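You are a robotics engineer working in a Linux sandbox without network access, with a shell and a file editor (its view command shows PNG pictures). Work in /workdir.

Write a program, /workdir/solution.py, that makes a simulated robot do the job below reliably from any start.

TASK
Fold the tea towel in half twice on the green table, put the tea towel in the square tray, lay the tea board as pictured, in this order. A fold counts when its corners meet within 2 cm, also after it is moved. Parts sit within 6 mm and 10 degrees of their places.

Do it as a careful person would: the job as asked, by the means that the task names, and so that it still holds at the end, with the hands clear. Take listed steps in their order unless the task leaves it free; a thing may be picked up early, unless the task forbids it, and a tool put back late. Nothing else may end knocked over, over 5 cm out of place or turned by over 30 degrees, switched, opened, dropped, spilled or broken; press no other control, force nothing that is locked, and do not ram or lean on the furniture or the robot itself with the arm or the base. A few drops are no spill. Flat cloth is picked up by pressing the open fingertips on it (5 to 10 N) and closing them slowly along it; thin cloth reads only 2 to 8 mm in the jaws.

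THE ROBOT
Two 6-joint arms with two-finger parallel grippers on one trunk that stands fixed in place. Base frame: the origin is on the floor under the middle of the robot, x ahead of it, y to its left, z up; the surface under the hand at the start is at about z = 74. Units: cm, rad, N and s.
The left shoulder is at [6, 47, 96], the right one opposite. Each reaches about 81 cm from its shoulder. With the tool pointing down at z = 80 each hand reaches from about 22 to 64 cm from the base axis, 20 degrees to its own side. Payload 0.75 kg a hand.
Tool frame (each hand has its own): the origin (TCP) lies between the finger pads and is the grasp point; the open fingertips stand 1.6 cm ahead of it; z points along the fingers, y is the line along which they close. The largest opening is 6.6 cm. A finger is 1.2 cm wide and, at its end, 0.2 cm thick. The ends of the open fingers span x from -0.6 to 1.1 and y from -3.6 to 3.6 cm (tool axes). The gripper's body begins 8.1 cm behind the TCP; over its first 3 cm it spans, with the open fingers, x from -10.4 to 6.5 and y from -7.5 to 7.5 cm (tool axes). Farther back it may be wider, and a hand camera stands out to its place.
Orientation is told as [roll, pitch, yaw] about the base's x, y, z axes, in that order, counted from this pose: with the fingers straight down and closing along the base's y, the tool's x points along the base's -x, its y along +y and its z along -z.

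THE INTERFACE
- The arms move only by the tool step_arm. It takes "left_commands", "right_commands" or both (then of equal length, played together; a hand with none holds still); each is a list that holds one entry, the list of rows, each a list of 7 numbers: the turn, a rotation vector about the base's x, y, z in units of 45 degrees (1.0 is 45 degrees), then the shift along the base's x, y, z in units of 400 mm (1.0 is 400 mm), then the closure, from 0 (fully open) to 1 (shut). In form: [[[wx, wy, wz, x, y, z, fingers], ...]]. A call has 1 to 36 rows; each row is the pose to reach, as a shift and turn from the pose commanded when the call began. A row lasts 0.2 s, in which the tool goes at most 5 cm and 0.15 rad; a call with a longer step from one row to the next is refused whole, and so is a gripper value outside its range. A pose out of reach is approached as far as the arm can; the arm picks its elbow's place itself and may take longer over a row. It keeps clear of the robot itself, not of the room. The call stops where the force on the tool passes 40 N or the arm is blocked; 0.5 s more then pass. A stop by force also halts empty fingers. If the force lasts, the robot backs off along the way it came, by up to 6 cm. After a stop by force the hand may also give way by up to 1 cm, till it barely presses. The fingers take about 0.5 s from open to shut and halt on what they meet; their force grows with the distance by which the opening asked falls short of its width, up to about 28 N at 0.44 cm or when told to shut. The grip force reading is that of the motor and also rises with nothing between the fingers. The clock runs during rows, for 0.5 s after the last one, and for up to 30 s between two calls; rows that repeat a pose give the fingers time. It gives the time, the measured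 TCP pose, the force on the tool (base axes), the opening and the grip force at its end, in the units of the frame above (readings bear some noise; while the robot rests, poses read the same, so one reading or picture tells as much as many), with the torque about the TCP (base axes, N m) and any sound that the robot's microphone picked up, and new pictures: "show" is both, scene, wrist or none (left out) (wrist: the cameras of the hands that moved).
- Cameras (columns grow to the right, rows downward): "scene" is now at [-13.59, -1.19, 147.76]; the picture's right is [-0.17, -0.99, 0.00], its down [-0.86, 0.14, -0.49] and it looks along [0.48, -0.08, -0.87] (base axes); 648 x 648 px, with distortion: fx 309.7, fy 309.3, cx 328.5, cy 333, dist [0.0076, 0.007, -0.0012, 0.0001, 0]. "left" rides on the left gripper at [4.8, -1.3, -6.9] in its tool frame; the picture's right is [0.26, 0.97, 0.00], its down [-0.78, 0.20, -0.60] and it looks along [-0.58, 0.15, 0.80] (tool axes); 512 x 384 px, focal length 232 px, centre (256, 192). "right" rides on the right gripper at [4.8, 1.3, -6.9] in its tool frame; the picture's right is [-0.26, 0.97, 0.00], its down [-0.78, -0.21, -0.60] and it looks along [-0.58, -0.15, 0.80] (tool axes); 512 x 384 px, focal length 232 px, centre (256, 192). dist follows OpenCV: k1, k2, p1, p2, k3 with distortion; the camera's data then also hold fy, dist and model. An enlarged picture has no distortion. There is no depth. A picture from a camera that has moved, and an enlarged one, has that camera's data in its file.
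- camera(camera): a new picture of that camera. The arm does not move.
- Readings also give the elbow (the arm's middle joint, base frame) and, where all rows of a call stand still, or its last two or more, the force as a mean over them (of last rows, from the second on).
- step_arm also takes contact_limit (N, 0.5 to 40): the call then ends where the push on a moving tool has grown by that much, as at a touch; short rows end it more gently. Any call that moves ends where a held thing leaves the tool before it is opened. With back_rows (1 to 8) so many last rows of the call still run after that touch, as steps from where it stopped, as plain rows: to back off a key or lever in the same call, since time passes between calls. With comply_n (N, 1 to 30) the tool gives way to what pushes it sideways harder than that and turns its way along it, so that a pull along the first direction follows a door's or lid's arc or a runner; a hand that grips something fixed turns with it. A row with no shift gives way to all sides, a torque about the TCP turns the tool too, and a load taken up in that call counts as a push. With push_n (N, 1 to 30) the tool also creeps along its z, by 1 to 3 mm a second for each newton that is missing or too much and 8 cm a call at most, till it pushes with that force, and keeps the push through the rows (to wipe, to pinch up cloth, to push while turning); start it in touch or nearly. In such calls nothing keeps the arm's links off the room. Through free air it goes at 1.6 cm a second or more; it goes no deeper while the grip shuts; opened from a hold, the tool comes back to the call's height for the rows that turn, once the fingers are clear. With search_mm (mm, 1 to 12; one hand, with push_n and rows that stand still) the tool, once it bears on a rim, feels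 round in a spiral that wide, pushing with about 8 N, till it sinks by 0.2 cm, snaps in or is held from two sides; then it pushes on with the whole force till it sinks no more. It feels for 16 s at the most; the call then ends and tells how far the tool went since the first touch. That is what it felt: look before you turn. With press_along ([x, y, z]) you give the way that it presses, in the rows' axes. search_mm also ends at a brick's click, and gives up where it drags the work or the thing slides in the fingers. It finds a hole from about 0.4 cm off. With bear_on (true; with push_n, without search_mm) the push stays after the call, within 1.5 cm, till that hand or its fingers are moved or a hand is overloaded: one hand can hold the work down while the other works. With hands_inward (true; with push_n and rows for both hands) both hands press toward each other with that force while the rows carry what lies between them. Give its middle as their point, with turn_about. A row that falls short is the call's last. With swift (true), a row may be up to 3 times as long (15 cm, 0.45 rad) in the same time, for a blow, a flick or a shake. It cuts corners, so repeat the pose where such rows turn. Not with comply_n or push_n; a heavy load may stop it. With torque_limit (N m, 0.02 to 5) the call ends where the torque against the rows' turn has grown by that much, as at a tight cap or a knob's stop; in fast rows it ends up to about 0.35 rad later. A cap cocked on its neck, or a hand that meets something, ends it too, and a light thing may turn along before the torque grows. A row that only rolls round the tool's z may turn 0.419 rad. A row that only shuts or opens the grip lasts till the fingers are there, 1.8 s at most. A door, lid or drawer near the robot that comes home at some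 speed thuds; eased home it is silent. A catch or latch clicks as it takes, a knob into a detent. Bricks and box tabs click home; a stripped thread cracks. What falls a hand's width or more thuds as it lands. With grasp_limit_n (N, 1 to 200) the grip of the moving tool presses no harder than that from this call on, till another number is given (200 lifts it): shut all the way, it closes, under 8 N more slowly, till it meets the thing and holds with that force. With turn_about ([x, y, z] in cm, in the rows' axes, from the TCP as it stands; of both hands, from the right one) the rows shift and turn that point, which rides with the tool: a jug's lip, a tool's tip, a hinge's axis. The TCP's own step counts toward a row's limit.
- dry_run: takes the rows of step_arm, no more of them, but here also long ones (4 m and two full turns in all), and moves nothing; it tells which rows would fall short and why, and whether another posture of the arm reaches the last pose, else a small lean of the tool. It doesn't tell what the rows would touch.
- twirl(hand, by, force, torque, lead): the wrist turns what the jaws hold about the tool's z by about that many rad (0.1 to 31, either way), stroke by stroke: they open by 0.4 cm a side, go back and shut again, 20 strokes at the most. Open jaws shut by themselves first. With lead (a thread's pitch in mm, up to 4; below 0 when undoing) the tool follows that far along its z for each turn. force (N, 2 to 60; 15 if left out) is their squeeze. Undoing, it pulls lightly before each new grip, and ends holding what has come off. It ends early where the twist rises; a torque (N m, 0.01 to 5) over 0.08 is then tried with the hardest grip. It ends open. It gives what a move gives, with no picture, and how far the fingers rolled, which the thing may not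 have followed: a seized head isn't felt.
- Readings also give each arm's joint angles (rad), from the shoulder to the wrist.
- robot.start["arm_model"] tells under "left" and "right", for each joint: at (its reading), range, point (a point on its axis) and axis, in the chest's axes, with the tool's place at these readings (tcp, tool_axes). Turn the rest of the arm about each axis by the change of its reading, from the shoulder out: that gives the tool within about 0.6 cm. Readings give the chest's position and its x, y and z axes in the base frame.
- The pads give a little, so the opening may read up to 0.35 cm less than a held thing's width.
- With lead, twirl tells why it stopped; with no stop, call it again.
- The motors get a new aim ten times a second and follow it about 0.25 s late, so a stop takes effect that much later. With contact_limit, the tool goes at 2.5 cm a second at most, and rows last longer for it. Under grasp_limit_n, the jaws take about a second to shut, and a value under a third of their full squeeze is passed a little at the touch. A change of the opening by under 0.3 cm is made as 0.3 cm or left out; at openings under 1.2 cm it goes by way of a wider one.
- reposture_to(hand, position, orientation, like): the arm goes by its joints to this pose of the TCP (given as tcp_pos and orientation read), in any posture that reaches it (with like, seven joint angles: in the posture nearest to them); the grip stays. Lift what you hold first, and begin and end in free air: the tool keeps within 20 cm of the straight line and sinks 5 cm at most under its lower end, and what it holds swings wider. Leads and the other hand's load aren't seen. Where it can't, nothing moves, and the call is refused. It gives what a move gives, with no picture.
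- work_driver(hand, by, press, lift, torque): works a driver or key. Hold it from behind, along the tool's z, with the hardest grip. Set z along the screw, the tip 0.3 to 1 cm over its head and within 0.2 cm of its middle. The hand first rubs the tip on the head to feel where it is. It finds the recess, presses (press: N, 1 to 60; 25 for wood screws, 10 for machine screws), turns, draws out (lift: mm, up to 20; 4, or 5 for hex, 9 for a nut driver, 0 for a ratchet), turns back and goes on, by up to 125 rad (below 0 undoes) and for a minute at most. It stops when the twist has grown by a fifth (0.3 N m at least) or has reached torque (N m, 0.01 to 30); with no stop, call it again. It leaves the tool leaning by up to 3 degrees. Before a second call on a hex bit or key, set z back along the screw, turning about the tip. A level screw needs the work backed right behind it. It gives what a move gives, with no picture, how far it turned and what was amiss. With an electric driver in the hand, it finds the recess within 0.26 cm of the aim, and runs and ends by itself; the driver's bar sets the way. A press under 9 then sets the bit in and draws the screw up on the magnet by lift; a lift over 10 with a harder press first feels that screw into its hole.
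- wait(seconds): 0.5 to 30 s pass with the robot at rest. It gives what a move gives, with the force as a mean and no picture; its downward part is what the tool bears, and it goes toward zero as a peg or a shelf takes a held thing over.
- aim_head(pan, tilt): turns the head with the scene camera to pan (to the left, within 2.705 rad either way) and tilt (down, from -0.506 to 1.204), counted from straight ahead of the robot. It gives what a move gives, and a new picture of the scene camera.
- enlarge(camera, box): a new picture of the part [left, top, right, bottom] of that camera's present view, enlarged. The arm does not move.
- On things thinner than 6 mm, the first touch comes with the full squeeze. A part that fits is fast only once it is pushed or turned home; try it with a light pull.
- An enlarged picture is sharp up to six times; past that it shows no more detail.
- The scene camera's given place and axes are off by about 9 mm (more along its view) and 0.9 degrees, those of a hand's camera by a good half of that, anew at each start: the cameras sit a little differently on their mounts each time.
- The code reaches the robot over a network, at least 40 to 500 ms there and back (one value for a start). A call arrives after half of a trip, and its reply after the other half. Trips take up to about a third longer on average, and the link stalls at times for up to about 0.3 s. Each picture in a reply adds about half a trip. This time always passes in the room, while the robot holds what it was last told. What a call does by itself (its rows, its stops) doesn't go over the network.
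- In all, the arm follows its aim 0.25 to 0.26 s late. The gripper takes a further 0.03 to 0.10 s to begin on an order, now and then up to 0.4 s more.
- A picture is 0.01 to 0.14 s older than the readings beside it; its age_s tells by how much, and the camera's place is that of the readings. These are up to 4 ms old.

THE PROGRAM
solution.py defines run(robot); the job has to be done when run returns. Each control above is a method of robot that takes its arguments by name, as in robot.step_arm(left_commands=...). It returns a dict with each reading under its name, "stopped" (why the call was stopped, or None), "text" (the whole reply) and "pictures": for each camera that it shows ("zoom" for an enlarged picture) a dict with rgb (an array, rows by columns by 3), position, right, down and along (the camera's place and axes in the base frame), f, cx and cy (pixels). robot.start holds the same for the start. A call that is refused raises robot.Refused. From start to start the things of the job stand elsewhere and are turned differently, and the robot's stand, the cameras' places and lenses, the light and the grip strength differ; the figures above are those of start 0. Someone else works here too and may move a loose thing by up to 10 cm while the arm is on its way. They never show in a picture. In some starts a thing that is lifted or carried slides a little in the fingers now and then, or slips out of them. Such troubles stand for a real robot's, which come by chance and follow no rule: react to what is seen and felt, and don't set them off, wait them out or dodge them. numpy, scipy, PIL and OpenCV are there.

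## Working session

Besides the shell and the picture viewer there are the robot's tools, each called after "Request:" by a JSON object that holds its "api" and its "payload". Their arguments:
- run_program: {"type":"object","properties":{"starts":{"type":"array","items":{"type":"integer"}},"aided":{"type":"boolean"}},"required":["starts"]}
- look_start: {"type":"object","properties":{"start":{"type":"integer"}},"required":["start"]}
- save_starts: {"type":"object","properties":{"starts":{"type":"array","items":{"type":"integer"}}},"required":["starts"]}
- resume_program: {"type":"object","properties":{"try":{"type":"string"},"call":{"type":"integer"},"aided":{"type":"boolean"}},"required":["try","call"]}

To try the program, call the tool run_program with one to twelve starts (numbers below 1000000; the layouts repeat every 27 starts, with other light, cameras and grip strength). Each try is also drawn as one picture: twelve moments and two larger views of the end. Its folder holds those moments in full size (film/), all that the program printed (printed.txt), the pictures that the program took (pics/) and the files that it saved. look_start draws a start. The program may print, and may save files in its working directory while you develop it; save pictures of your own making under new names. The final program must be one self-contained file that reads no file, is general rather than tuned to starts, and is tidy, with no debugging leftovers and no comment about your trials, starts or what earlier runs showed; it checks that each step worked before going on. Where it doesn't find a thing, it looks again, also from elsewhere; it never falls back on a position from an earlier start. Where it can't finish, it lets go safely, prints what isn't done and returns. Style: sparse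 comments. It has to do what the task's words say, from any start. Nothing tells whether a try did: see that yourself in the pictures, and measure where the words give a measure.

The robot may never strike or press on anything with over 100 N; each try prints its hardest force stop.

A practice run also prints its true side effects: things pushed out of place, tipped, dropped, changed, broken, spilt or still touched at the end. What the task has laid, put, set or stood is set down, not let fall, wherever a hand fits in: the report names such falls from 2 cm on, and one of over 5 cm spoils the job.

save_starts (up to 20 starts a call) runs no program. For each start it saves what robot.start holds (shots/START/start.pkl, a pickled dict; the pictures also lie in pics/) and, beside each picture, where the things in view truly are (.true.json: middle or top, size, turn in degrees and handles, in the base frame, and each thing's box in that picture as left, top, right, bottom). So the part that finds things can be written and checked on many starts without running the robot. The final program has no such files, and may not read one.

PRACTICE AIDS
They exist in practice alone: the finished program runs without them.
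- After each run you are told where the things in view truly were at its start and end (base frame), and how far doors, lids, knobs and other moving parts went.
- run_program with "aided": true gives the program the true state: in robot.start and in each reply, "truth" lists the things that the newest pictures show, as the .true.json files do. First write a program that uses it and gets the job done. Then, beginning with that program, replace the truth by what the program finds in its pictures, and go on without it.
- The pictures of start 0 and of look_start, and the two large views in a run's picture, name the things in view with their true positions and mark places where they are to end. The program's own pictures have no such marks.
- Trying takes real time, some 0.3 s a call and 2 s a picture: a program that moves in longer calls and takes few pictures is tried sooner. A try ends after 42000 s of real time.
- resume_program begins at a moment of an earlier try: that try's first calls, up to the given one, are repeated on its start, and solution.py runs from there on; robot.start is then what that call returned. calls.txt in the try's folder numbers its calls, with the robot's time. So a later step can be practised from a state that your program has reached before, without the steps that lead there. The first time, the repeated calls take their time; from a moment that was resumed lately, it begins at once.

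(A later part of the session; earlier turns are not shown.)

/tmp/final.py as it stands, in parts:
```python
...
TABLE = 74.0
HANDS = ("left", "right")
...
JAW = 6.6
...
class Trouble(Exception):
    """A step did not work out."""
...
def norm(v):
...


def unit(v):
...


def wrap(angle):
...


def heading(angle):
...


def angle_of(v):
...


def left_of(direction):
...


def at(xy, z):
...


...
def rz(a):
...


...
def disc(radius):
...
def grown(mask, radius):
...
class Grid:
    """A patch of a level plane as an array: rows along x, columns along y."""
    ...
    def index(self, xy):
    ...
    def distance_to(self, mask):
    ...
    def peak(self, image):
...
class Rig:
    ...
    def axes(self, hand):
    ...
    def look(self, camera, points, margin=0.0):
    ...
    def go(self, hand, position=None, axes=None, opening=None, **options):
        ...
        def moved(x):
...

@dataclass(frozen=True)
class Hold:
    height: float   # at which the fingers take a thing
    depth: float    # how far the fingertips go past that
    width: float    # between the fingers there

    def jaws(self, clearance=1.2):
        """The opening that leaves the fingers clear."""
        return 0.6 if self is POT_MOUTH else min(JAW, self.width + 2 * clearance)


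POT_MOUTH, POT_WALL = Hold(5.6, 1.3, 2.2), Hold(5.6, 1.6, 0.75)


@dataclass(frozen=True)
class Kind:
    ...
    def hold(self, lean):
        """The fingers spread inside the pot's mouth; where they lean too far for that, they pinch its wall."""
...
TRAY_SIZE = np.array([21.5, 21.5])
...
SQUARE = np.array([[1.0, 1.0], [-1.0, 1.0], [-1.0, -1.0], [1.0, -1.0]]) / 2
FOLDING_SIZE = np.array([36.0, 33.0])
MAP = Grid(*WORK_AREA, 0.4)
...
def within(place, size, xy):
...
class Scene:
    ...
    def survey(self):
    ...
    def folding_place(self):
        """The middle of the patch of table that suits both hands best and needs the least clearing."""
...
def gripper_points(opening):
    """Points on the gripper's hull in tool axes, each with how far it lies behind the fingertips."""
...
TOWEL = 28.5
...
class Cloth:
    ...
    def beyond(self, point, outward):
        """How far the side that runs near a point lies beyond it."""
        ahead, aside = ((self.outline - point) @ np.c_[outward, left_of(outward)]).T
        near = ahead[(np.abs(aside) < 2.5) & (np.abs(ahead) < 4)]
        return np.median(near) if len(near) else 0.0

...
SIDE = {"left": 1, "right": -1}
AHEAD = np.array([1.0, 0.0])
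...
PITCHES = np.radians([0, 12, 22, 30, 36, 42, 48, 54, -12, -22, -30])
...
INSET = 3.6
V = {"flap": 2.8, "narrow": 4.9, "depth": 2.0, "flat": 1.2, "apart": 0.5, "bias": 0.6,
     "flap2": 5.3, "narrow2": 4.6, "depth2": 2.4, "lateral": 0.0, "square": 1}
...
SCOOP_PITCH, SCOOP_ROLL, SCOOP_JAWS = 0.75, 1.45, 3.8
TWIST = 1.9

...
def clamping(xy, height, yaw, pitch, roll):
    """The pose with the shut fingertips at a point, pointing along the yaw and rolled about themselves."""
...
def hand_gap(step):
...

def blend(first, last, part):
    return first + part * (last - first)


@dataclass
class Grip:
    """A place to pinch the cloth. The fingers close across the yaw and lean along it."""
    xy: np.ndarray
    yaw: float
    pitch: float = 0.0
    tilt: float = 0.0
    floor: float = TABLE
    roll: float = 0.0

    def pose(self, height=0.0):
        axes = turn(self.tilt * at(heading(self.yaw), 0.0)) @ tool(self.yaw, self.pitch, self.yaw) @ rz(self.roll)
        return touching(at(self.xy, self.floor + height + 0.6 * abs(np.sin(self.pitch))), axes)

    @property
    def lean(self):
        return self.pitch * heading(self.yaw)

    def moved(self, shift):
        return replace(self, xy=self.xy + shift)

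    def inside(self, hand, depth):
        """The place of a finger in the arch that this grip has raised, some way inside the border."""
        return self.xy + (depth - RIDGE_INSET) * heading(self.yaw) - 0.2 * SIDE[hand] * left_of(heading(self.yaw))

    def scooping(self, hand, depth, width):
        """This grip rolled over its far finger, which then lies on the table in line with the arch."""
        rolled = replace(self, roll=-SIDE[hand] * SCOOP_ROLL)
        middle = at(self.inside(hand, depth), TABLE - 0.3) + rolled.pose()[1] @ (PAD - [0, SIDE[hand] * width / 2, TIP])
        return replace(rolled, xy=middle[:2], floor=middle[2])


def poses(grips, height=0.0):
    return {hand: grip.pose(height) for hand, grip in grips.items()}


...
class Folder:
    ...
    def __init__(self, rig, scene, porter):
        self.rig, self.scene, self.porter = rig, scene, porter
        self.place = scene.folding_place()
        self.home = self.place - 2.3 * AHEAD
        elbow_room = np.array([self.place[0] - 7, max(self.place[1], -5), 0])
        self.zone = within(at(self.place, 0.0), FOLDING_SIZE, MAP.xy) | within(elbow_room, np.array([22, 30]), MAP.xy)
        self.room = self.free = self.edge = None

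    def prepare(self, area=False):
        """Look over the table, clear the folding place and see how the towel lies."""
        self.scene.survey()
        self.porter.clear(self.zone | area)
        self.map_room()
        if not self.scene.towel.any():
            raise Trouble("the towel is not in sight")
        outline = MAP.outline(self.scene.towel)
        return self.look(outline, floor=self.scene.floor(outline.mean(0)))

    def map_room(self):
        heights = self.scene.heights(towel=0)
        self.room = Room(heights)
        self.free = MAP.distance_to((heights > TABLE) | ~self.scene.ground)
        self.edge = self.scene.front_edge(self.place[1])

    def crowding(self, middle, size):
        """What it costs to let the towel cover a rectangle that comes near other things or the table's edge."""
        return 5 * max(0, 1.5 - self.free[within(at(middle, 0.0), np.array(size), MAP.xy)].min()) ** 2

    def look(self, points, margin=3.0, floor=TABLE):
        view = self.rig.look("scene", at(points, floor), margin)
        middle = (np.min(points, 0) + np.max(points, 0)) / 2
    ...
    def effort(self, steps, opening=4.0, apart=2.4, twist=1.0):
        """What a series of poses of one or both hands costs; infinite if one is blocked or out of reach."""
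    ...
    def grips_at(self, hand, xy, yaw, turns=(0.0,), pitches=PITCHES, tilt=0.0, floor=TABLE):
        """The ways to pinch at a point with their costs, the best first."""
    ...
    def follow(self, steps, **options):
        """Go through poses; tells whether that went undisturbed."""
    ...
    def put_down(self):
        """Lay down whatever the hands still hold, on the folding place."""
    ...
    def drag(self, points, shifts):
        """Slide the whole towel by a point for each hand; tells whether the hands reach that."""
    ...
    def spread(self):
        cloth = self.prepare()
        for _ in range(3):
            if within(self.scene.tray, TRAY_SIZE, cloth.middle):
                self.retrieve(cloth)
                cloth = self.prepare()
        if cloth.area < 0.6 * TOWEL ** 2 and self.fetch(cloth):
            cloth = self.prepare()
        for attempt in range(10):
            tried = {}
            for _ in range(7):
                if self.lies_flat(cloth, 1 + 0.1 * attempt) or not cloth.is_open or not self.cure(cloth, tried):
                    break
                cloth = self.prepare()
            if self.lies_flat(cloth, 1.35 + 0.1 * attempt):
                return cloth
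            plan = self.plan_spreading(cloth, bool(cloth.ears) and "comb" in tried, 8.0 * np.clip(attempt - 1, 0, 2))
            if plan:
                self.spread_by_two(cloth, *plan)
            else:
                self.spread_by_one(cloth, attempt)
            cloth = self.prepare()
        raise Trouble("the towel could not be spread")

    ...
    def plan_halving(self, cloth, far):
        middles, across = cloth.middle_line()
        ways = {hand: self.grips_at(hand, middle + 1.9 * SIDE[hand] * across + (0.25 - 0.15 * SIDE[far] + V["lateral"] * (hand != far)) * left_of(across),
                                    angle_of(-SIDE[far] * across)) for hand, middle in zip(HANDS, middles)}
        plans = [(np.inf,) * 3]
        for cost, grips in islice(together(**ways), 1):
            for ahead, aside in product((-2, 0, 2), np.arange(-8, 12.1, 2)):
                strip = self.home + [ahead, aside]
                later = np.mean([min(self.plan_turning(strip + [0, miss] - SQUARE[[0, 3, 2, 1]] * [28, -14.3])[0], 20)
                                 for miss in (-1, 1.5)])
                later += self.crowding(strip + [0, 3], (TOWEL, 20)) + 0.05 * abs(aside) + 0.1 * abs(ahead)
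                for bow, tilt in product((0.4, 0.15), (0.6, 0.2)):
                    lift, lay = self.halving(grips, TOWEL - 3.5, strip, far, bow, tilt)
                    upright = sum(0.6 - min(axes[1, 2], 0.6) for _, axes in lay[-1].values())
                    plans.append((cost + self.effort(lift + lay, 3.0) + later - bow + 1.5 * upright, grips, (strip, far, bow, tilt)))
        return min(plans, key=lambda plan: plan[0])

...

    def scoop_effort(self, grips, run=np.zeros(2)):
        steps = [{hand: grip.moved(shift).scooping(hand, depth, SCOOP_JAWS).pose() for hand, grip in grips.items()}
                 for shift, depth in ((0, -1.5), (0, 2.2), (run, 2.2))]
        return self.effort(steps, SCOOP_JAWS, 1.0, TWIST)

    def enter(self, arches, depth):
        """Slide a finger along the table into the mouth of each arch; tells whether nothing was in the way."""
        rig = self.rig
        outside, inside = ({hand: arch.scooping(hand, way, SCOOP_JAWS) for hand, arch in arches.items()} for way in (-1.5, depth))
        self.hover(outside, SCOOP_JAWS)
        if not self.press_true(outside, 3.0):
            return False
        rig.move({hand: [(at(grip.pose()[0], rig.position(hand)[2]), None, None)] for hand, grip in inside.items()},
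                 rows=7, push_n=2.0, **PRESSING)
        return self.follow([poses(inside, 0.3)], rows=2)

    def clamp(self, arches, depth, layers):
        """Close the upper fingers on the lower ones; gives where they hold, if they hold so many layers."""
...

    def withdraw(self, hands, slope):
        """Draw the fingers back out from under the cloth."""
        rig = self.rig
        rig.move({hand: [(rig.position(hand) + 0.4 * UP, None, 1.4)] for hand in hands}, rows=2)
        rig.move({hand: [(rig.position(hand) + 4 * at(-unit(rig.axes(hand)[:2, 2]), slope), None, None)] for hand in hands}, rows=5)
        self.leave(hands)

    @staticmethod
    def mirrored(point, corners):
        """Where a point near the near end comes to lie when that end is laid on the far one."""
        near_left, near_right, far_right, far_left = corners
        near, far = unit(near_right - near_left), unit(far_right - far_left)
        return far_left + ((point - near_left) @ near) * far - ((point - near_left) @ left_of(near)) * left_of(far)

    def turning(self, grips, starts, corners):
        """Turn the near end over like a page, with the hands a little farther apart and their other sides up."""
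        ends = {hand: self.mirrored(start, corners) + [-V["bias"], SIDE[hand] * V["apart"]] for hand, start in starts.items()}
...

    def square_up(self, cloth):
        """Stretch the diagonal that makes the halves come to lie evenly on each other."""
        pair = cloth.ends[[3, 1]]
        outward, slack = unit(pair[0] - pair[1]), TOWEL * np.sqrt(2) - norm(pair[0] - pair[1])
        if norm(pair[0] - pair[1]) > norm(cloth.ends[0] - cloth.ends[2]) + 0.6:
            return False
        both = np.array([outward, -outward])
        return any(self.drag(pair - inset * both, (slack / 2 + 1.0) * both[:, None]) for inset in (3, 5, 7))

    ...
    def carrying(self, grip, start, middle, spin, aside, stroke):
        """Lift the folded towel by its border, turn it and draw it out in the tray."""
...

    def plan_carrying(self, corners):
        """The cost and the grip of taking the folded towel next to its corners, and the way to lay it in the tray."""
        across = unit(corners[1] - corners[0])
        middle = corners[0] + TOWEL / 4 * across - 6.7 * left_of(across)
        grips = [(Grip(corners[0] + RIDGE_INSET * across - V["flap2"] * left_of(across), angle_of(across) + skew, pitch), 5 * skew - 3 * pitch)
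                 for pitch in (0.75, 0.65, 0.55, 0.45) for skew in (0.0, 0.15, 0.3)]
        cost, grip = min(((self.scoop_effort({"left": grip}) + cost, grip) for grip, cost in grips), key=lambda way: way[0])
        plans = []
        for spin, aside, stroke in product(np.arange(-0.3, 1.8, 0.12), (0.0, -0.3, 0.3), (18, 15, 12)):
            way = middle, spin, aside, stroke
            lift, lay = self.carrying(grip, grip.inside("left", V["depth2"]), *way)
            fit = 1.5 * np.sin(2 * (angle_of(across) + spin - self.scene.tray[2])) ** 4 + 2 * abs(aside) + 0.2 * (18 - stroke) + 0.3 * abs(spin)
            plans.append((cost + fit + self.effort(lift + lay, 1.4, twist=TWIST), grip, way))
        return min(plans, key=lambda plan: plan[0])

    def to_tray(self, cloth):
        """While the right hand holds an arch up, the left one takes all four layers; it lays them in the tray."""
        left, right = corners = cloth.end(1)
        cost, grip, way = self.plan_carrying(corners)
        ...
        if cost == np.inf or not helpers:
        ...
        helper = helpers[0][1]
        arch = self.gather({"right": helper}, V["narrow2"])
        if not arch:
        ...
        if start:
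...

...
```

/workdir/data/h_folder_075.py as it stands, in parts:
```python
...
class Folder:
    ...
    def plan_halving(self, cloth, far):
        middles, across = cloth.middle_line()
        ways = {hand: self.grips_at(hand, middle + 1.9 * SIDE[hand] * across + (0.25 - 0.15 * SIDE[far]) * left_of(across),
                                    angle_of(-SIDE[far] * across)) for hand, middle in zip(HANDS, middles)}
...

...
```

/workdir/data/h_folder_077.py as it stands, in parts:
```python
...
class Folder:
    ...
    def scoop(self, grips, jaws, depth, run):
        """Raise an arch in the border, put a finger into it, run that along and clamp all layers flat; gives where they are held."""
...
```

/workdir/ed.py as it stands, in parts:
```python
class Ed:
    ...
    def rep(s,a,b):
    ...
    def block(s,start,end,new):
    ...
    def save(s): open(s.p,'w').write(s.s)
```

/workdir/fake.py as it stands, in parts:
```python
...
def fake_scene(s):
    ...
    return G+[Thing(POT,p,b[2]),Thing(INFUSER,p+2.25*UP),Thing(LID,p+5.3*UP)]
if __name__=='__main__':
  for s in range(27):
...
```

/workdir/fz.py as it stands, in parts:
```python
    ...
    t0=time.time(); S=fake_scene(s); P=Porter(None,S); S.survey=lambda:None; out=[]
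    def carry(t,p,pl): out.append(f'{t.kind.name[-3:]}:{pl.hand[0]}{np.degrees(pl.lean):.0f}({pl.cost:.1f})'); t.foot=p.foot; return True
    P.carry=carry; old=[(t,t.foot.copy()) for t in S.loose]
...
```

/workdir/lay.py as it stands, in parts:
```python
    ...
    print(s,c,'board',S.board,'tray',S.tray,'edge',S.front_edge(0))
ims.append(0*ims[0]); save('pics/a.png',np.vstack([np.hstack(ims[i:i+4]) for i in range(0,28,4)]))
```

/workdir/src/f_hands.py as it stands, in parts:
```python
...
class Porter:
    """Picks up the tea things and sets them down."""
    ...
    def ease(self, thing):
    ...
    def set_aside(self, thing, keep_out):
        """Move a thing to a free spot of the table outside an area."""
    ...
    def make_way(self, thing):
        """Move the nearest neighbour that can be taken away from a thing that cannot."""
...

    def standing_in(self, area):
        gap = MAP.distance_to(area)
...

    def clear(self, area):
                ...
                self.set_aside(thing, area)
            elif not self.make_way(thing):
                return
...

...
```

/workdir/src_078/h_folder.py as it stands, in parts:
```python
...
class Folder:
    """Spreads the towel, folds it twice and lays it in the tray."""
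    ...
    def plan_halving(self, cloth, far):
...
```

```bash
cd /workdir && rm -rf src_079 && cp -r src src_079 && cat > p.py <<'E'
from ed import Ed
e=Ed('src/h_folder.py')
e.block('V = {"flap"','TWIST = 1.9','''V = {"narrow": 4.9, "depth": 2.0, "apart": 0.5, "bias": 0.6, "narrow2": 4.6, "depth2": 2.4, "square": 1}
RIDGE_INSET, FLAP, TRAY_FLAP = 1.9, 2.8, 5.3
SCOOP_ROLL, SCOOP_JAWS = 1.45, 3.8
SCOOP_PITCHES = {0.75: 0.0, 0.7: 0.1, 0.65: 0.2, 0.85: 0.4, 0.6: 0.8, 0.55: 1.6, 0.5: 3.0}
TURN_PITCHES = np.array([0.78, 1.05, 1.2, 1.2, 1.0, 0.85, 0.78])
''')
e.rep('''def blend(first, last, part):
    return first + part * (last - first)
''','''def blend(first, last, part):
    return first + part * (last - first)


def cheapest(ways):
    """Of ways that begin with their cost, the first that costs least."""
    return min(ways, key=lambda way: way[0])


def folded(middle, length):
    """The corners of the folded towel lying straight ahead: near left, near right, far right, far left."""
    return middle + SQUARE[[1, 2, 3, 0]] * [length, TOWEL / 2]


def mirrored(point, corners):
    """Where a point near the near end comes to lie when that end is laid on the far one."""
    near_left, near_right, far_right, far_left = corners
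    near, far = unit(near_right - near_left), unit(far_right - far_left)
    return far_left + ((point - near_left) @ near) * far - ((point - near_left) @ left_of(near)) * left_of(far)


def turning(hand, grip, start, corners, pitches):
    """The poses of a hand that turns the near end over like a page; it comes down farther out, its other side up."""
    end = mirrored(start, corners) + [-V["bias"], SIDE[hand] * V["apart"]]
    spin = wrap(angle_of(mirrored(start + heading(grip.yaw), corners) - mirrored(start, corners)) - grip.yaw)
    top = norm(end - start) / 2 - 1.2
    parts, heights = (0.08, 0.28, 0.48, 0.68, 0.87, 0.96, 1), (2.8, 6.5, top, top - 0.7, 6.0, 3.4, 1.6)
    return [clamping(blend(start, end, part), height, grip.yaw + spin * part, pitch, -SIDE[hand] * roll)
            for part, height, pitch, roll in zip(parts, heights, pitches, (1.6, 2.2, 3.1, 3.7, 4.0, 4.15, 4.2))]


def headroom(swept):
    """How tall a thing may be at each place of the table while the hands go through some poses."""
    points = np.vstack([position + gripper_points(SCOOP_JAWS)[0] @ axes.T for position, axes in swept])
    lowest = np.full(MAP.shape, 99, np.float32)
    np.minimum.at(lowest, MAP.index(points), points[:, 2] - TABLE - 1.3)
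    return cv2.erode(lowest, disc(2.4 / MAP.step))
''')
e.rep('''def poses(grips, height=0.0):
''','''@dataclass
class Page:
    """A hand's part in the second fold: its grips that gather, enter and clamp, and its leans while it turns the end."""
    gather: Grip
    entry: Grip
    end: Grip
    pitches: np.ndarray

    def sweep(self, hand, corners):
        scoops = [grip.scooping(hand, depth, SCOOP_JAWS).pose() for grip, depth in ((self.entry, -1.5), (self.entry, 2), (self.end, 2))]
        return [self.gather.pose(), *scoops, *turning(hand, self.end, self.end.xy, corners, self.pitches)]


def poses(grips, height=0.0):
''')
e.block('''        self.place = scene.folding_place()''','''        if not self.scene.towel.any():''','''        self.place = scene.folding_place()
        self.map_room(scene.loose)
        self.strip, self.square, swept = self.plan_places()
        elbow_room = np.array([self.place[0] - 7, max(self.place[1], -5), 0])
        bare = within(at(self.place, 0.0), FOLDING_SIZE, MAP.xy) | within(elbow_room, np.array([22, 30]), MAP.xy)
        self.headroom = np.where(bare, 0, headroom(swept))

    def plan_places(self):
        """Where the towel lies best when folded once and twice, and the poses that the hands go through there."""
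        grid = Grid((self.edge + TOWEL / 2 + 0.5, self.place[1] - 8), (self.place[0] + 2, self.place[1] + 11), 1.25)
        costs = np.array([[min(self.plan_turning(folded(xy, TOWEL))[0], 30) for xy in row] for row in grid.xy])
        costs += ndimage.gaussian_filter(costs, 1.0, mode="constant", cval=15)
        strip = grid.peak(-costs - 0.3 * norm(grid.xy - self.place + [2.3, 0]))
        squares = [(0.3 * norm(shift), strip + TOWEL / 4 * AHEAD + shift) for shift in Grid((-15, -6), (1, 7), 3).xy.reshape(-1, 2)]
        _, square = cheapest((cost + sum(min(self.plan_taking(folded(xy + miss, TOWEL / 2))[0], 15) for miss in ([1, 1.5], [1, -1.5])), xy)
                             for cost, xy in squares)
        pages, (_, grip, helper) = self.plan_turning(folded(strip, TOWEL))[1], self.plan_taking(folded(square, TOWEL / 2))
        if not (pages and helper):
            raise Trouble("there is no room to fold the towel")
        swept = [pose for hand in HANDS for pose in pages[hand].sweep(hand, folded(strip, TOWEL))]
        return strip, square, swept + [helper.pose(), *(grip.scooping("left", depth, SCOOP_JAWS).pose() for depth in (-1.5, 2))]

    def prepare(self):
        """Look over the table, clear the folding place and see how the towel lies."""
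        self.scene.survey()
        self.porter.clear(self.headroom)
        self.map_room()
''')
e.rep('''    def map_room(self):
        heights = self.scene.heights(towel=0)''','''    def map_room(self, without=()):
        heights = self.scene.heights(without, towel=0)''')
e.block('''            for ahead, aside in product((-2, 0, 2), np.arange(-8, 12.1, 2)):''','''                for bow, tilt in product((0.4, 0.15)''','''            for shift in Grid((-1.5, -7.5), (5, 5), 1.5).xy.reshape(-1, 2):
                strip = self.strip + shift
                later = 3 * self.crowding(strip + [0, 3], (TOWEL, 20)) + min(norm(shift), 2 + 0.15 * norm(shift))
''')
e.rep('''(0.25 - 0.15 * SIDE[far] + V["lateral"] * (hand != far))''','''(0.25 - 0.15 * SIDE[far])''')
e.block('''    def scoop_effort(self, grips''','''    def enter(self, arches, depth):''','''    def scoop(self, hand, grip, depths):
        """The cost and the lean of a grip in which a finger lies under the border at some depths."""
        best = np.inf, grip
        for pitch, cost in SCOOP_PITCHES.items():
            if cost < best[0]:
                leant = replace(grip, pitch=pitch)
                steps = [{hand: leant.scooping(hand, depth, SCOOP_JAWS).pose()} for depth in depths]
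                best = cheapest([best, (cost + self.effort(steps, SCOOP_JAWS, twist=TWIST), leant)])
        return best

''')
e.block('''    @staticmethod
    def mirrored(point''','''    def square_up(self, cloth):''','''    def pages(self, hand, corners):
        """A hand's ways to do its part in the second fold, with their costs."""
        side = SIDE[hand]
        near, far = corners[[0, 3] if hand == "left" else [1, 2]]
        inward = side * left_of(unit(near - far))
        middle, end = (xy + RIDGE_INSET * inward for xy in ((near + far) / 2, near + FLAP * unit(far - near)))
        changes = np.array([0, -0.1, 0.1, -0.2, 0.2, -0.3, 0.3, -0.45])
        ending = np.inf, None, None
        for skew in (0.04, 0.2, 0.35, 0.5):
            cost, grip = self.scoop(hand, Grip(end, angle_of(inward) - side * skew), [2.2])
            if cost + 5 * skew < ending[0]:
                costs = np.array([[4 * abs(change) + self.effort([{hand: pose}], 1.0, twist=TWIST)
                                   for pose in turning(hand, grip, end, corners, TURN_PITCHES + change)] for change in changes])
                ending = cheapest([ending, (cost + 5 * skew + costs.min(0).max(), grip, TURN_PITCHES + changes[costs.argmin(0)])])
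        ways = []
        for skew in (0.0, 0.15, 0.3) if ending[0] < np.inf else ():
            cost, entry = self.scoop(hand, Grip(middle, angle_of(inward) + side * skew), [-1.5, 2.2])
            for gather in (replace(entry, pitch=pitch) for pitch in (0.5, 0.57, 0.65, 0.73, 0.81, 0.9)):
                ways.append((ending[0] + cost + 6 * skew + 2 * abs(gather.pitch - 0.7) + self.effort([{hand: gather.pose()}], JAW, twist=TWIST),
                             Page(gather, entry, *ending[1:])))
        return [way for way in ways if way[0] < np.inf]

    def plan_turning(self, corners):
        """The cost of the second fold and each hand's part in it."""
        pairs = ((a + b, {"left": one, "right": two}) for (a, one), (b, two) in product(*(self.pages(hand, corners) for hand in HANDS)))
        for cost, pages in sorted(pairs, key=lambda pair: pair[0]):
            if hand_gap(poses({hand: page.gather for hand, page in pages.items()})) > 1.5:
                left, right = (page.sweep(hand, corners) for hand, page in pages.items())
                if all(hand_gap(dict(zip(HANDS, pair))) > 1.0 for pair in (*zip(left, right), (left[3], right[2]))):
                    return cost, pages
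        return np.inf, None

    def shift(self, corners, middle):
        """Slide the folded towel till it lies straight with its middle at a place; tells whether it was moved."""
        centre, along = corners.mean(0), corners[2:].mean(0) - corners[:2].mean(0)
        if norm(middle - centre) + abs(along[1]) / 2 < 0.9:
            return False
        arm, lead = max(norm(along) / 2 - 5.5, 4.0), 2 * unit(middle - centre)
        for direction in heading(np.pi + np.array([-0.3, 0.3, np.pi - 0.3] if arm > 4 else [-0.8, -1.6, 0.0])):
            points = lead + arm * np.array([direction, -direction])
            if self.drag(centre + points, (middle + points @ rz(angle_of(along))[:2, :2] - centre - points)[:, None]):
                return True
        return False

    def take_end(self, pages):
        """Get a finger under both layers on each side and clamp the near end; gives where the hands hold.

        One hand holds the towel while the finger of the other runs along under its border.
        """
        arches = self.gather({hand: page.gather for hand, page in pages.items()}, V["narrow"])
        if not (arches and self.follow([poses(arches, 3.5)], rows=3)):
            return None
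        entries = {hand: replace(page.entry, xy=arches[hand].xy) for hand, page in pages.items()}
        if not (self.enter(entries, V["depth"]) and self.clamp({"right": entries["right"]}, V["depth"], 2)):
            return None
        starts = {}
        for hand in HANDS:
            entry, end = (grip.scooping(hand, V["depth"], SCOOP_JAWS).pose(0.3) for grip in (entries[hand], pages[hand].end))
            self.rig.go(hand, *entry, SCOOP_JAWS, rows=4)
            self.rig.go(hand, *end, speed=0.8, spin=0.06)
            held = self.clamp({hand: pages[hand].end}, V["depth"], 2)
            if not held:
                return None
            starts.update(held)
        return starts

    def fold_again(self, cloth, slide):
        """Lay the near end on the far one; first slide the towel to its place, if that is allowed and helps."""
        corners = np.array([*cloth.end(-1), *cloth.end(1)[::-1]])
        cost, pages = self.plan_turning(corners)
        if cost > self.plan_turning(folded(self.strip, TOWEL))[0] + 4 / slide and self.shift(corners, self.strip) or not pages:
            return None
        starts = self.take_end(pages)
        if starts:
            cloth, ahead = self.look(corners), unit(corners[2:].mean(0) - corners[:2].mean(0))
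            near, far = (cloth.beyond(end.mean(0), sense * ahead) for end, sense in ((corners[:2], -1), (corners[2:], 1)))
            if abs(near) < 1.8 and abs(far) < 2.2:
                corners += np.outer([-near, -near, far, far], ahead)
                ways = (turning(hand, page.end, starts[hand], corners, page.pitches) for hand, page in pages.items())
                *steps, last = (dict(zip(HANDS, pair)) for pair in zip(*ways))
                if not (self.follow(steps, speed=1.8, spin=0.11) and self.follow([last], rows=4)):
                    return self.put_down()
        return self.withdraw(HANDS, 0.35)

''')
e.block('''    def plan_carrying(self, corners):''','''        arch = self.gather({"right": helper}''','''    def plan_taking(self, corners):
        """The cost of taking the folded towel next to its corners, the left hand's grip and that of the right, which helps."""
        across = unit(corners[2] - corners[3])
        xy = corners[3] + RIDGE_INSET * across - TRAY_FLAP * left_of(across)
        scoops = ((5 * skew, self.scoop("left", Grip(xy, angle_of(across) + skew), [-1.5, 2.4])) for skew in (0.0, 0.15, 0.3))
        cost, grip = cheapest((extra + cost, grip) for extra, (cost, grip) in scoops)
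        helpers = self.grips_at("right", xy + 2.4 * heading(grip.yaw), angle_of(-across), (0.0, -0.15, 0.15), PITCHES[4:8])
        for extra, helper in helpers if cost < np.inf else ():
            if hand_gap({"left": grip.scooping("left", 2.4, SCOOP_JAWS).pose(), "right": helper.pose()}) > 1.0:
                return cost + extra, grip, helper
        return np.inf, grip, None

    def plan_carrying(self, grip, corners):
        """The cost and the way of laying the folded towel in the tray."""
        across = unit(corners[2] - corners[3])
        middle = corners[3] + TOWEL / 4 * across - 6.7 * left_of(across)
        plans = []
        for spin, aside, stroke in product(np.arange(-0.3, 1.8, 0.12), (0.0, -0.3, 0.3), (18, 15, 12)):
            way = middle, spin, aside, stroke
            lift, lay = self.carrying(grip, grip.inside("left", V["depth2"]), *way)
            fit = 1.5 * np.sin(2 * (angle_of(across) + spin - self.scene.tray[2])) ** 4 + 2 * abs(aside) + 0.2 * (18 - stroke) + 0.3 * abs(spin)
            plans.append((fit + self.effort(lift + lay, 1.4, twist=TWIST), way))
        return cheapest(plans)

    def to_tray(self, cloth, slide):
        """While the right hand holds an arch up, the left one takes all four layers; it lays them in the tray."""
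        left, right = cloth.end(1)
        corners = np.array([*cloth.corners[:2], right, left])
        cost, grip, helper = self.plan_taking(corners)
        if cost > self.plan_taking(folded(self.square, TOWEL / 2))[0] + 4 / slide and self.shift(corners, self.square) or not helper:
            return None
        cost, way = self.plan_carrying(grip, corners)
        if cost == np.inf:
            return self.porter.clear(np.where(grown(within(self.scene.tray, TRAY_SIZE, MAP.xy), 12 / MAP.step), 2, self.headroom))
''')
e.rep('''            for _ in range(7):
                cloth = self.prepare()
                stage = self.stage(cloth)
                if stage == 3:
                    return
                if not stage:
                    break
                (self.fold_again if stage == 1 else self.to_tray)(cloth)''','''            attempts = {1: 0, 2: 0}
            while max(attempts.values()) < 6:
                cloth = self.prepare()
                stage = self.stage(cloth)
                if stage == 3:
                    return
                if not stage:
                    break
                attempts[stage] += 1
                (self.fold_again if stage == 1 else self.to_tray)(cloth, 1 / attempts[stage])''')
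e.save()
e=Ed('src/g_cloth.py')
e.rep('''        """How far the side that runs near a point lies beyond it."""''','''        """How far the side that runs near a point lies beyond it; infinite if none does."""''')
e.rep('''return np.median(near) if len(near) else 0.0''','''return np.median(near) if len(near) else np.inf''')
e.save()
e=Ed('src/f_hands.py')
e.block('''    def standing_in(self, area):''','''            elif not self.make_way(thing):''','''    def in_the_way(self, headroom):
        return [thing for thing in self.scene.loose
                if MAP.distance_to(headroom < thing.kind.height)[MAP.index(thing.foot)] < thing.kind.span - 0.3]

    def clear(self, headroom):
        """Take the tea things away from where they are taller than a map of the table allows."""
        for _ in range(16):
            inside = self.in_the_way(headroom)
            if not inside:
                return
            thing = min(inside, key=self.ease)
            if self.ease(thing) < np.inf:
                self.set_aside(thing, headroom < thing.kind.height)
''')
e.save()
E
cat ed.py; python3 p.py && cat src/*.py > /tmp/final.py && python3 names.py /tmp/final.py
```

```text
class Ed:
    def __init__(s,p): s.p=p; s.s=open(p).read()
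    def rep(s,a,b):
        assert s.s.count(a)==1,(s.s.count(a),a); s.s=s.s.replace(a,b)
    def block(s,start,end,new):
        i=s.s.index(start); j=s.s.index(end,i) if end else len(s.s); s.s=s.s[:i]+new+s.s[j:]
    def save(s): open(s.p,'w').write(s.s)
unused defs ['run']
unused globals ['run']
unknown attrs []
```

```bash
cd /workdir && cat > p.py <<'E'
from ed import Ed
e=Ed('src/h_folder.py')
e.rep('''    def fold_again(self, cloth, slide):
        """Lay the near end on the far one; first slide the towel to its place, if that is allowed and helps."""''','''    def fold_again(self, cloth, tolerance):
        """Lay the near end on the far one, or only slide the towel to its place if that makes it much easier."""''')
e.s=e.s.replace('+ 4 / slide and','+ tolerance and').replace('def to_tray(self, cloth, slide)','def to_tray(self, cloth, tolerance)').replace('(cloth, 1 / attempts[stage])','(cloth, 4 * attempts[stage])')
e.save()
E
python3 p.py; cat > all27.py <<'E'
from fake import *
import sys
from multiprocessing import Pool
class FlatCloth:
    def __init__(s,c): s.c=c
    def middle_line(s): return [s.c+[0,TOWEL/2],s.c-[0,TOWEL/2]],np.array([0,-1.])
def one(s):
    t0=time.time(); S=fake_scene(s); P=Porter(None,S); S.survey=lambda:None; out=[]
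    def carry(t,p,pl): out.append(f'{t.kind.name[-3:]}:{pl.hand[0]}{np.degrees(pl.lean):.0f}'); t.foot=p.foot; return True
    P.carry=carry; old=[(t,t.foot.copy()) for t in S.loose]
    try: F=Folder(None,S,P)
    except Trouble as e: return f'{s} {e}',np.zeros((160,315,3),np.uint8)
    t1=time.time(); P.clear(F.headroom); F.map_room(); left=[t.kind.name for t in P.in_the_way(F.headroom)]
    c,pg=F.plan_turning(folded(F.strip,TOWEL)); around=[F.plan_turning(folded(F.strip+d,TOWEL))[0] for d in ([0,1.2],[0,-1.2],[1.2,0],[-1.2,0])]
    c2,g,hp=F.plan_taking(folded(F.square,TOWEL/2)); c3=F.plan_taking(folded(F.strip+[7.1,0],TOWEL/2))[0]; c4,way=F.plan_carrying(g,folded(F.square,TOWEL/2))
    t2=time.time(); hv=[F.plan_halving(FlatCloth(F.place),far) for far in ('right',)]
    txt=f'{s:2d} pl{F.place} strip{F.strip} turn {c:.1f} {np.round(around,0)} '+(' '.join(f'{h[0]}[g{p.gather.pitch} e{p.entry.pitch} {p.end.pitch} sk{p.entry.yaw+SIDE[h]*np.pi/2:.2f},{p.end.yaw+SIDE[h]*np.pi/2:.2f} t{p.pitches[[2,6]]}]' for h,p in pg.items()) if pg else '')
    txt+=f'\n     sq{F.square-F.strip-[7.125,0]} take {c2:.1f}/{c3:.1f} p{g.pitch} carry {c4:.1f} {np.array(way[1:])} halve '+' '.join(f'{h[0]:.1f} {h[2] and (h[2][0]-F.strip,h[2][2:])}' for h in hv)+f' moves {len(out)} {"LEFT "+str(left) if left else ""} t{t1-t0:.0f},{t2-t1:.0f},{time.time()-t2:.0f}'
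    h=S.heights(towel=0); im=np.zeros(MAP.shape+(3,),np.uint8); im[S.ground]=(170,210,170); im[S.ground&(F.headroom<4)]=(210,230,190); im[S.ground&(F.headroom<1.15)]=(240,245,215)
    im[within(at(F.strip,0.),np.array([TOWEL,TOWEL/2]),MAP.xy)]=(190,190,255); im[within(at(F.square,0.),np.array([TOWEL/2,TOWEL/2]),MAP.xy)]=(140,140,255); im[h>TABLE]=np.stack([np.clip(160-(h-TABLE)*25,0,255)]*3,-1)[h>TABLE]
    im=np.ascontiguousarray(im[::-1,::-1]); px=lambda p:(MAP.shape[1]-1-int(MAP.index(p)[1]),MAP.shape[0]-1-int(MAP.index(p)[0]))
    for t,o in old:
        if norm(t.foot-o)>1: cv2.line(im,px(o),px(t.foot),(255,0,0),1)
    im=np.ascontiguousarray(im[25:]); cv2.putText(im,str(s),(4,16),0,.5,(255,255,255),1)
    return txt,im
if __name__=='__main__':
    cv2.setNumThreads(1); L=[int(a) for a in sys.argv[1:]] or range(27); ims=[]
    with Pool(2) as p:
        for txt,im in p.imap(one,L): print(txt,flush=True); ims.append(im)
    while len(ims)%4: ims.append(0*ims[0])
    save('pics/a.png',np.vstack([np.hstack(ims[i:i+4]) for i in range(0,len(ims),4)]))
E
OMP_NUM_THREADS=1 timeout 570 python3 all27.py 0 4 7 13 18 20 23 24
```

```text
0 there is no room to fold the towel
4 there is no room to fold the towel
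7 there is no room to fold the towel
13 there is no room to fold the towel
18 there is no room to fold the towel
20 there is no room to fold the towel
23 there is no room to fold the towel
24 there is no room to fold the towel
```

```bash
cd /workdir && cat > d15.py <<'E'
from fake import *
import sys
s=int(sys.argv[1]); S=fake_scene(s); F=Folder.__new__(Folder); F.scene=S; F.place=S.folding_place(); F.map_room(S.loose)
mid=np.array([41.,F.place[1]+float(sys.argv[2])]); c=folded(mid,TOWEL)
for h in HANDS:
    w=F.pages(h,c); print(h,len(w),[round(x[0],1) for x in w])
t0=time.time(); print(F.plan_turning(c),time.time()-t0)
pg={h:cheapest(F.pages(h,c))[1] for h in HANDS}; l,r=(p.sweep(h,c) for h,p in pg.items()); print([round(hand_gap(dict(zip(HANDS,p))),1) for p in (*zip(l,r),(l[3],r[2]))])
c=folded(mid+[7,0],TOWEL/2); print(F.plan_taking(c))
across = unit(c[2] - c[3]); xy = c[3] + RIDGE_INSET * across - TRAY_FLAP * left_of(across)
k,grip=F.scoop("left", Grip(xy, angle_of(across)), [-1.5, 2.4]); print(k,grip)
for e,hp in F.grips_at("right", xy + 2.4 * heading(grip.yaw), angle_of(-across), (0.0, -0.15, 0.15), PITCHES[4:8]): print(round(e,1),hp.pitch,hp.yaw,[hand_gap({"left": grip.scooping("left", d, SCOOP_JAWS).pose(), "right": hp.pose(z)}) for d,z in ((2.4,0),(2.4,4))])
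E
python3 d15.py 0 0
```

```text
left 15 [np.float64(1.8), np.float64(1.7), np.float64(1.5), np.float64(1.5), np.float64(1.6), np.float64(2.7), np.float64(2.6), np.float64(2.4), np.float64(2.4), np.float64(2.5), np.float64(4.2), np.float64(4.2), np.float64(4.3), np.float64(4.4), np.float64(4.3)]
right 15 [np.float64(0.6), np.float64(0.5), np.float64(0.3), np.float64(0.3), np.float64(0.4), np.float64(1.5), np.float64(1.4), np.float64(1.2), np.float64(1.2), np.float64(1.3), np.float64(2.6), np.float64(2.6), np.float64(2.4), np.float64(2.2), np.float64(2.3)]
(np.float64(1.7246453024964061), {'left': Page(gather=Grip(xy=array([41.  ,  0.83]), yaw=np.float64(-1.5707963267948966), pitch=0.73, tilt=0.0, floor=74.0, roll=0.0), entry=Grip(xy=array([41.  ,  0.83]), yaw=np.float64(-1.5707963267948966), pitch=0.75, tilt=0.0, floor=74.0, roll=0.0), end=Grip(xy=array([29.55,  0.83]), yaw=np.float64(-1.6107963267948966), pitch=0.75, tilt=0.0, floor=74.0, roll=0.0), pitches=array([0.78, 1.05, 1.2 , 1.2 , 1.  , 0.75, 0.68])), 'right': Page(gather=Grip(xy=array([41.  , -9.62]), yaw=np.float64(1.5707963267948966), pitch=0.73, tilt=0.0, floor=74.0, roll=0.0), entry=Grip(xy=array([41.  , -9.62]), yaw=np.float64(1.5707963267948966), pitch=0.75, tilt=0.0, floor=74.0, roll=0.0), end=Grip(xy=array([29.55, -9.62]), yaw=np.float64(1.6107963267948966), pitch=0.75, tilt=0.0, floor=74.0, roll=0.0), pitches=array([0.78, 1.05, 1.2 , 1.2 , 1.  , 0.85, 0.78]))}) 0.038880348205566406
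[np.float64(7.1), np.float64(11.0), np.float64(4.0), np.float64(4.1), np.float64(7.2), np.float64(8.5), np.float64(10.4), np.float64(9.8), np.float64(9.0), np.float64(8.2), np.float64(8.0), np.float64(10.8)]
(inf, Grip(xy=array([49.83,  0.83]), yaw=np.float64(-1.5707963267948966), pitch=0.65, tilt=0.0, floor=74.0, roll=0.0), None)
0.270622300569543 Grip(xy=array([49.83,  0.83]), yaw=np.float64(-1.5707963267948966), pitch=0.65, tilt=0.0, floor=74.0, roll=0.0)
0.6 0.6283185307179586 1.5707963267948966 [np.float64(0.36066079071284207), np.float64(0.16157169372450692)]
0.7 0.7330382858376184 1.5707963267948966 [np.float64(0.5374911216334296), np.float64(0.17359224653190025)]
0.9 0.6283185307179586 1.4207963267948966 [np.float64(0.5387006378009713), np.float64(0.2132035234834678)]
0.9 0.8377580409572782 1.5707963267948966 [np.float64(0.5852904549029606), np.float64(0.18843563121514223)]
1.0 0.7330382858376184 1.4207963267948966 [np.float64(0.5169860145333959), np.float64(0.15511366495179113)]
1.0 0.7330382858376184 1.7207963267948965 [np.float64(0.4956678883230725), np.float64(0.3595725309630716)]
1.1 0.6283185307179586 1.7207963267948965 [np.float64(0.3912955914903167), np.float64(0.32100889150906825)]
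1.1 0.8377580409572782 1.7207963267948965 [np.float64(0.5084019054812238), np.float64(0.26619092309468523)]
1.3 0.8377580409572782 1.4207963267948966 [np.float64(0.7136773944056558), np.float64(0.2172714054563771)]
```

```bash
cd /workdir && cat > p.py <<'E'
from ed import Ed
e=Ed('src/h_folder.py')
e.block('''        for extra, helper in helpers if cost < np.inf else ():''','''    def plan_carrying''','''        return (cost + helpers[0][0], grip, helpers[0][1]) if helpers and cost < np.inf else (np.inf, None, None)

''')
e.save()
E
python3 p.py; OMP_NUM_THREADS=1 timeout 570 python3 all27.py
```

```text
 0 pl[44.  -4.4] strip[40.4 -2.4] turn 0.6 [1. 2. 2. 1.] l[g0.73 e0.75 0.75 sk0.00,-0.04 t[1.2  0.78]] r[g0.73 e0.75 0.75 sk0.00,0.04 t[1.2  0.78]]
     sq[-3. -3.] take 0.7/0.9 p0.7 carry 0.1 [-0.06  0.   18.  ] halve 3.6 (array([1.5, 0. ]), (0.15, 0.6)) moves 4  t4,4,2
 1 pl[ 44.  -12.8] strip[40.4  -7.05] turn 2.3 [2. 3. 3. 2.] l[g0.65 e0.7 0.75 sk0.00,-0.04 t[1.2  0.68]] r[g0.73 e0.75 0.75 sk0.00,0.04 t[1.2  0.78]]
     sq[-9.  0.] take 0.7/inf p0.7 carry 0.2 [ 0.06  0.   18.  ] halve 13.2 (array([ 1.5, -1.5]), (0.15, 0.2)) moves 4  t5,4,2
 2 pl[43.6  0. ] strip[41.65 -0.5 ] turn 0.6 [1. 1. 1. 1.] l[g0.73 e0.75 0.75 sk0.00,-0.04 t[1.2  0.78]] r[g0.73 e0.75 0.75 sk0.00,0.04 t[1.2  0.78]]
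     sq[0. 0.] take 1.1/1.1 p0.7 carry 0.2 [-0.06  0.   18.  ] halve 2.4 (array([0., 0.]), (0.15, 0.6)) moves 4  t4,4,2
 3 pl[44.  0.] strip[41.65 -0.5 ] turn 0.6 [1. 1. 1. 1.] l[g0.73 e0.75 0.75 sk0.00,-0.04 t[1.2  0.78]] r[g0.73 e0.75 0.75 sk0.00,0.04 t[1.2  0.78]]
     sq[0. 0.] take 1.0/1.0 p0.75 carry 0.5 [ 0.42  0.   18.  ] halve 2.4 (array([0., 0.]), (0.15, 0.6)) moves 5  t4,5,2
 4 pl[44.   7.6] strip[40.2  4.6] turn 1.2 [2. 1. 1. 1.] l[g0.73 e0.75 0.75 sk0.00,-0.04 t[1.1  0.78]] r[g0.65 e0.75 0.75 sk0.00,0.04 t[1.2  0.78]]
     sq[-3. -3.] take 0.7/1.6 p0.75 carry 0.1 [ 0.3  0.  18. ] halve 5.6 (array([ 0., -3.]), (0.15, 0.2)) moves 5  t7,5,1
 5 pl[ 43.6 -15.6] strip[ 40.4 -11.1] turn 2.0 [3. 4. 4. 3.] l[g0.73 e0.75 0.75 sk0.00,-0.04 t[1.2  0.78]] r[g0.73 e0.75 0.75 sk0.00,0.04 t[1.2  0.78]]
     sq[-6.  3.] take 0.7/inf p0.7 carry 0.5 [ 0.06  0.   18.  ] halve 39.6 (array([4.5, 4.5]), (0.4, 0.2)) moves 4  t5,4,2
 6 pl[44.  -4.8] strip[40.2 -2.8] turn 1.0 [1. 2. 2. 1.] l[g0.73 e0.75 0.75 sk0.00,-0.04 t[1.2  0.78]] r[g0.73 e0.75 0.75 sk0.00,0.04 t[1.2  0.78]]
     sq[-3. -3.] take 0.7/0.8 p0.7 carry 0.2 [ 0.06  0.   18.  ] halve 3.6 (array([0., 0.]), (0.15, 0.2)) moves 5  t7,5,2
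 7 pl[48.4 -0.4] strip[41.45 -0.9 ] turn 2.2 [2. 2. 2. 2.] l[g0.65 e0.7 0.75 sk0.00,-0.04 t[1.1  0.68]] r[g0.65 e0.75 0.75 sk0.00,0.04 t[1.2  0.68]]
     sq[0. 0.] take 1.2/1.2 p0.65 carry 0.2 [-0.18  0.   18.  ] halve 3.0 (array([0., 0.]), (0.15, 0.2)) moves 4  t11,4,2
 8 pl[44.  -6.4] strip[41.65 -3.15] turn 0.7 [1. 1. 2. 1.] l[g0.73 e0.75 0.75 sk0.00,-0.04 t[1.2  0.78]] r[g0.73 e0.75 0.75 sk0.00,0.04 t[1.2  0.78]]
     sq[-3. -3.] take 0.7/4.1 p0.7 carry 0.3 [ 0.06  0.   18.  ] halve 4.4 (array([0., 0.]), (0.15, 0.2)) moves 5  t5,5,2
 9 pl[44. -4.] strip[42.9  -0.75] turn 0.7 [1. 2. 2. 1.] l[g0.73 e0.75 0.75 sk0.00,-0.04 t[1.2  0.78]] r[g0.73 e0.75 0.75 sk0.00,0.04 t[1.2  0.78]]
     sq[-3. -3.] take 0.7/1.8 p0.7 carry 0.3 [-0.06  0.   18.  ] halve 2.6 (array([0., 0.]), (0.15, 0.6)) moves 6  t4,6,2
10 pl[43.6 -4. ] strip[41.65 -0.75] turn 1.5 [1. 2. 2. 1.] l[g0.73 e0.7 0.75 sk0.00,-0.04 t[1.2  0.68]] r[g0.73 e0.75 0.75 sk0.00,0.04 t[1.2  0.78]]
     sq[-3. -3.] take 0.7/3.3 p0.7 carry 0.2 [ 0.06  0.   18.  ] halve 3.5 (array([ 0. , -1.5]), (0.15, 0.6)) moves 5  t4,4,2
11 pl[44.  -8.4] strip[41.65 -5.15] turn 1.9 [2. 2. 2. 2.] l[g0.73 e0.7 0.75 sk0.00,-0.20 t[1.2  0.78]] r[g0.73 e0.75 0.75 sk0.00,0.04 t[1.2  0.78]]
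     sq[-6. -3.] take 0.7/1.2 p0.7 carry 0.3 [-0.06  0.   18.  ] halve 3.3 (array([0., 0.]), (0.15, 0.2)) moves 5  t5,4,2
12 pl[44.  -0.8] strip[41.65 -2.55] turn 0.7 [1. 1. 1. 1.] l[g0.73 e0.75 0.75 sk0.00,-0.04 t[1.2  0.78]] r[g0.73 e0.75 0.75 sk0.00,0.04 t[1.2  0.78]]
     sq[0. 0.] take 0.9/0.9 p0.7 carry 0.3 [ 0.06  0.   18.  ] halve 2.0 (array([0., 0.]), (0.15, 0.6)) moves 3  t4,3,2
13 pl[43.6 -1.2] strip[41.65  2.05] turn 1.3 [1. 2. 1. 1.] l[g0.73 e0.75 0.75 sk0.00,-0.04 t[1.2  0.68]] r[g0.73 e0.75 0.75 sk0.00,0.04 t[1.2  0.78]]
     sq[-3. -3.] take 0.8/1.5 p0.7 carry 0.3 [ 0.06  0.   18.  ] halve 3.9 (array([ 0. , -1.5]), (0.15, 0.6)) moves 6  t4,5,1
14 pl[43.6  0. ] strip[41.65 -0.5 ] turn 0.6 [1. 1. 1. 1.] l[g0.73 e0.75 0.75 sk0.00,-0.04 t[1.2  0.78]] r[g0.73 e0.75 0.75 sk0.00,0.04 t[1.2  0.78]]
     sq[0. 0.] take 1.0/1.0 p0.75 carry 0.2 [-0.18  0.   18.  ] halve 2.4 (array([0., 0.]), (0.15, 0.6)) moves 3  t3,3,2
15 pl[44.  0.] strip[41.65 -0.5 ] turn 0.6 [1. 1. 1. 1.] l[g0.73 e0.75 0.75 sk0.00,-0.04 t[1.2  0.78]] r[g0.73 e0.75 0.75 sk0.00,0.04 t[1.2  0.78]]
     sq[0. 0.] take 1.0/1.0 p0.75 carry 0.2 [-0.18  0.   18.  ] halve 2.4 (array([0., 0.]), (0.15, 0.6)) moves 5  t3,5,2
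16 pl[44.  -9.6] strip[41.65 -5.1 ] turn 1.9 [2. 2. 2. 2.] l[g0.73 e0.7 0.75 sk0.00,-0.20 t[1.2  0.78]] r[g0.73 e0.75 0.75 sk0.00,0.04 t[1.2  0.78]]
     sq[-6. -3.] take 0.7/2.3 p0.7 carry 0.3 [ 0.06  0.   18.  ] halve 4.9 (array([ 0. , -1.5]), (0.15, 0.2)) moves 5  t4,4,2
17 pl[43.6 -6.4] strip[41.65 -1.9 ] turn 0.7 [1. 1. 2. 1.] l[g0.73 e0.75 0.75 sk0.00,-0.04 t[1.2  0.78]] r[g0.73 e0.75 0.75 sk0.00,0.04 t[1.2  0.78]]
     sq[-6.  0.] take 0.7/inf p0.7 carry 0.3 [ 0.06  0.   18.  ] halve 5.1 (array([ 3., -3.]), (0.4, 0.2)) moves 5  t4,5,2
18 pl[ 43.6 -14.4] strip[40.4  -8.65] turn 2.6 [3. 3. 4. 2.] l[g0.73 e0.7 0.75 sk0.00,-0.04 t[1.2  0.68]] r[g0.73 e0.75 0.75 sk0.00,0.04 t[1.2  0.78]]
     sq[-9.  0.] take 0.7/inf p0.7 carry 0.4 [ 0.06  0.   18.  ] halve 39.3 (array([1.5, 0. ]), (0.15, 0.2)) moves 4  t4,4,2
19 pl[44.  -7.6] strip[41.65 -8.1 ] turn 1.7 [2. 2. 2. 1.] l[g0.73 e0.75 0.75 sk0.00,-0.04 t[1.2  0.78]] r[g0.73 e0.75 0.75 sk0.00,0.04 t[1.2  0.78]]
     sq[-3.  0.] take 0.8/1.8 p0.7 carry 0.3 [-0.18  0.   18.  ] halve 4.4 (array([0., 0.]), (0.15, 0.2)) moves 4  t4,4,2
20 pl[48.4 -7.6] strip[45.2 -3.1] turn 1.3 [2. 2. 2. 1.] l[g0.73 e0.75 0.75 sk0.00,-0.04 t[1.2  0.78]] r[g0.73 e0.75 0.75 sk0.00,0.04 t[1.2  0.78]]
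     sq[-6.  0.] take 0.7/7.1 p0.7 carry 0.4 [ 0.18  0.   18.  ] halve 4.2 (array([ 0. , -1.5]), (0.4, 0.2)) moves 4  t4,3,1
21 pl[44.  -3.6] strip[41.65 -0.35] turn 0.6 [1. 1. 1. 1.] l[g0.73 e0.75 0.75 sk0.00,-0.04 t[1.2  0.78]] r[g0.73 e0.75 0.75 sk0.00,0.04 t[1.2  0.78]]
     sq[0. 0.] take 1.0/1.0 p0.75 carry 0.1 [ 0.06  0.   18.  ] halve 2.3 (array([0., 0.]), (0.15, 0.6)) moves 4  t3,4,2
22 pl[ 44.  -11.2] strip[41.65 -5.45] turn 0.9 [1. 1. 2. 1.] l[g0.73 e0.75 0.75 sk0.00,-0.04 t[1.2  0.78]] r[g0.73 e0.75 0.75 sk0.00,0.04 t[1.2  0.78]]
     sq[-3.  0.] take 0.6/0.9 p0.75 carry 1.9 [ 1.26  0.   15.  ] halve 5.7 (array([ 4.5, -3. ]), (0.4, 0.2)) moves 3  t4,3,2multiprocessing.pool.RemoteTraceback: 
"""
Traceback (most recent call last):
  File "/workdir/all27.py", line 18, in one
    txt+=f'\n     sq{F.square-F.strip-[7.125,0]} take {c2:.1f}/{c3:.1f} p{g.pitch} carry {c4:.1f} {np.array(way[1:])} halve '+' '.join(f'{h[0]:.1f} {h[2] and (h[2][0]-F.strip,h[2][2:])}' for h in hv)+f' moves {len(out)} {"LEFT "+str(left) if left else ""} t{t1-t0:.0f},{t2-t1:.0f},{time.time()-t2:.0f}'
                                                                                                                              ~~~~~~~~^^^^^^^^^^^^^^^^^^^^^^^^^^^^^^^^^^^^^^^^^^^^^^^^^^^^^^^^^^^^^^^^^
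  File "/workdir/all27.py", line 18, in <genexpr>
    txt+=f'\n     sq{F.square-F.strip-[7.125,0]} take {c2:.1f}/{c3:.1f} p{g.pitch} carry {c4:.1f} {np.array(way[1:])} halve '+' '.join(f'{h[0]:.1f} {h[2] and (h[2][0]-F.strip,h[2][2:])}' for h in hv)+f' moves {len(out)} {"LEFT "+str(left) if left else ""} t{t1-t0:.0f},{t2-t1:.0f},{time.time()-t2:.0f}'
                                                                                                                                                               ~~~~^^^
TypeError: 'float' object is not subscriptable
"""

The above exception was the direct cause of the following exception:

Traceback (most recent call last):
  File "/workdir/all27.py", line 29, in <module>
    for txt,im in p.imap(one,L): print(txt,flush=True); ims.append(im)
                  ~~~~~~^^^^^^^
TypeError: 'float' object is not subscriptable
```

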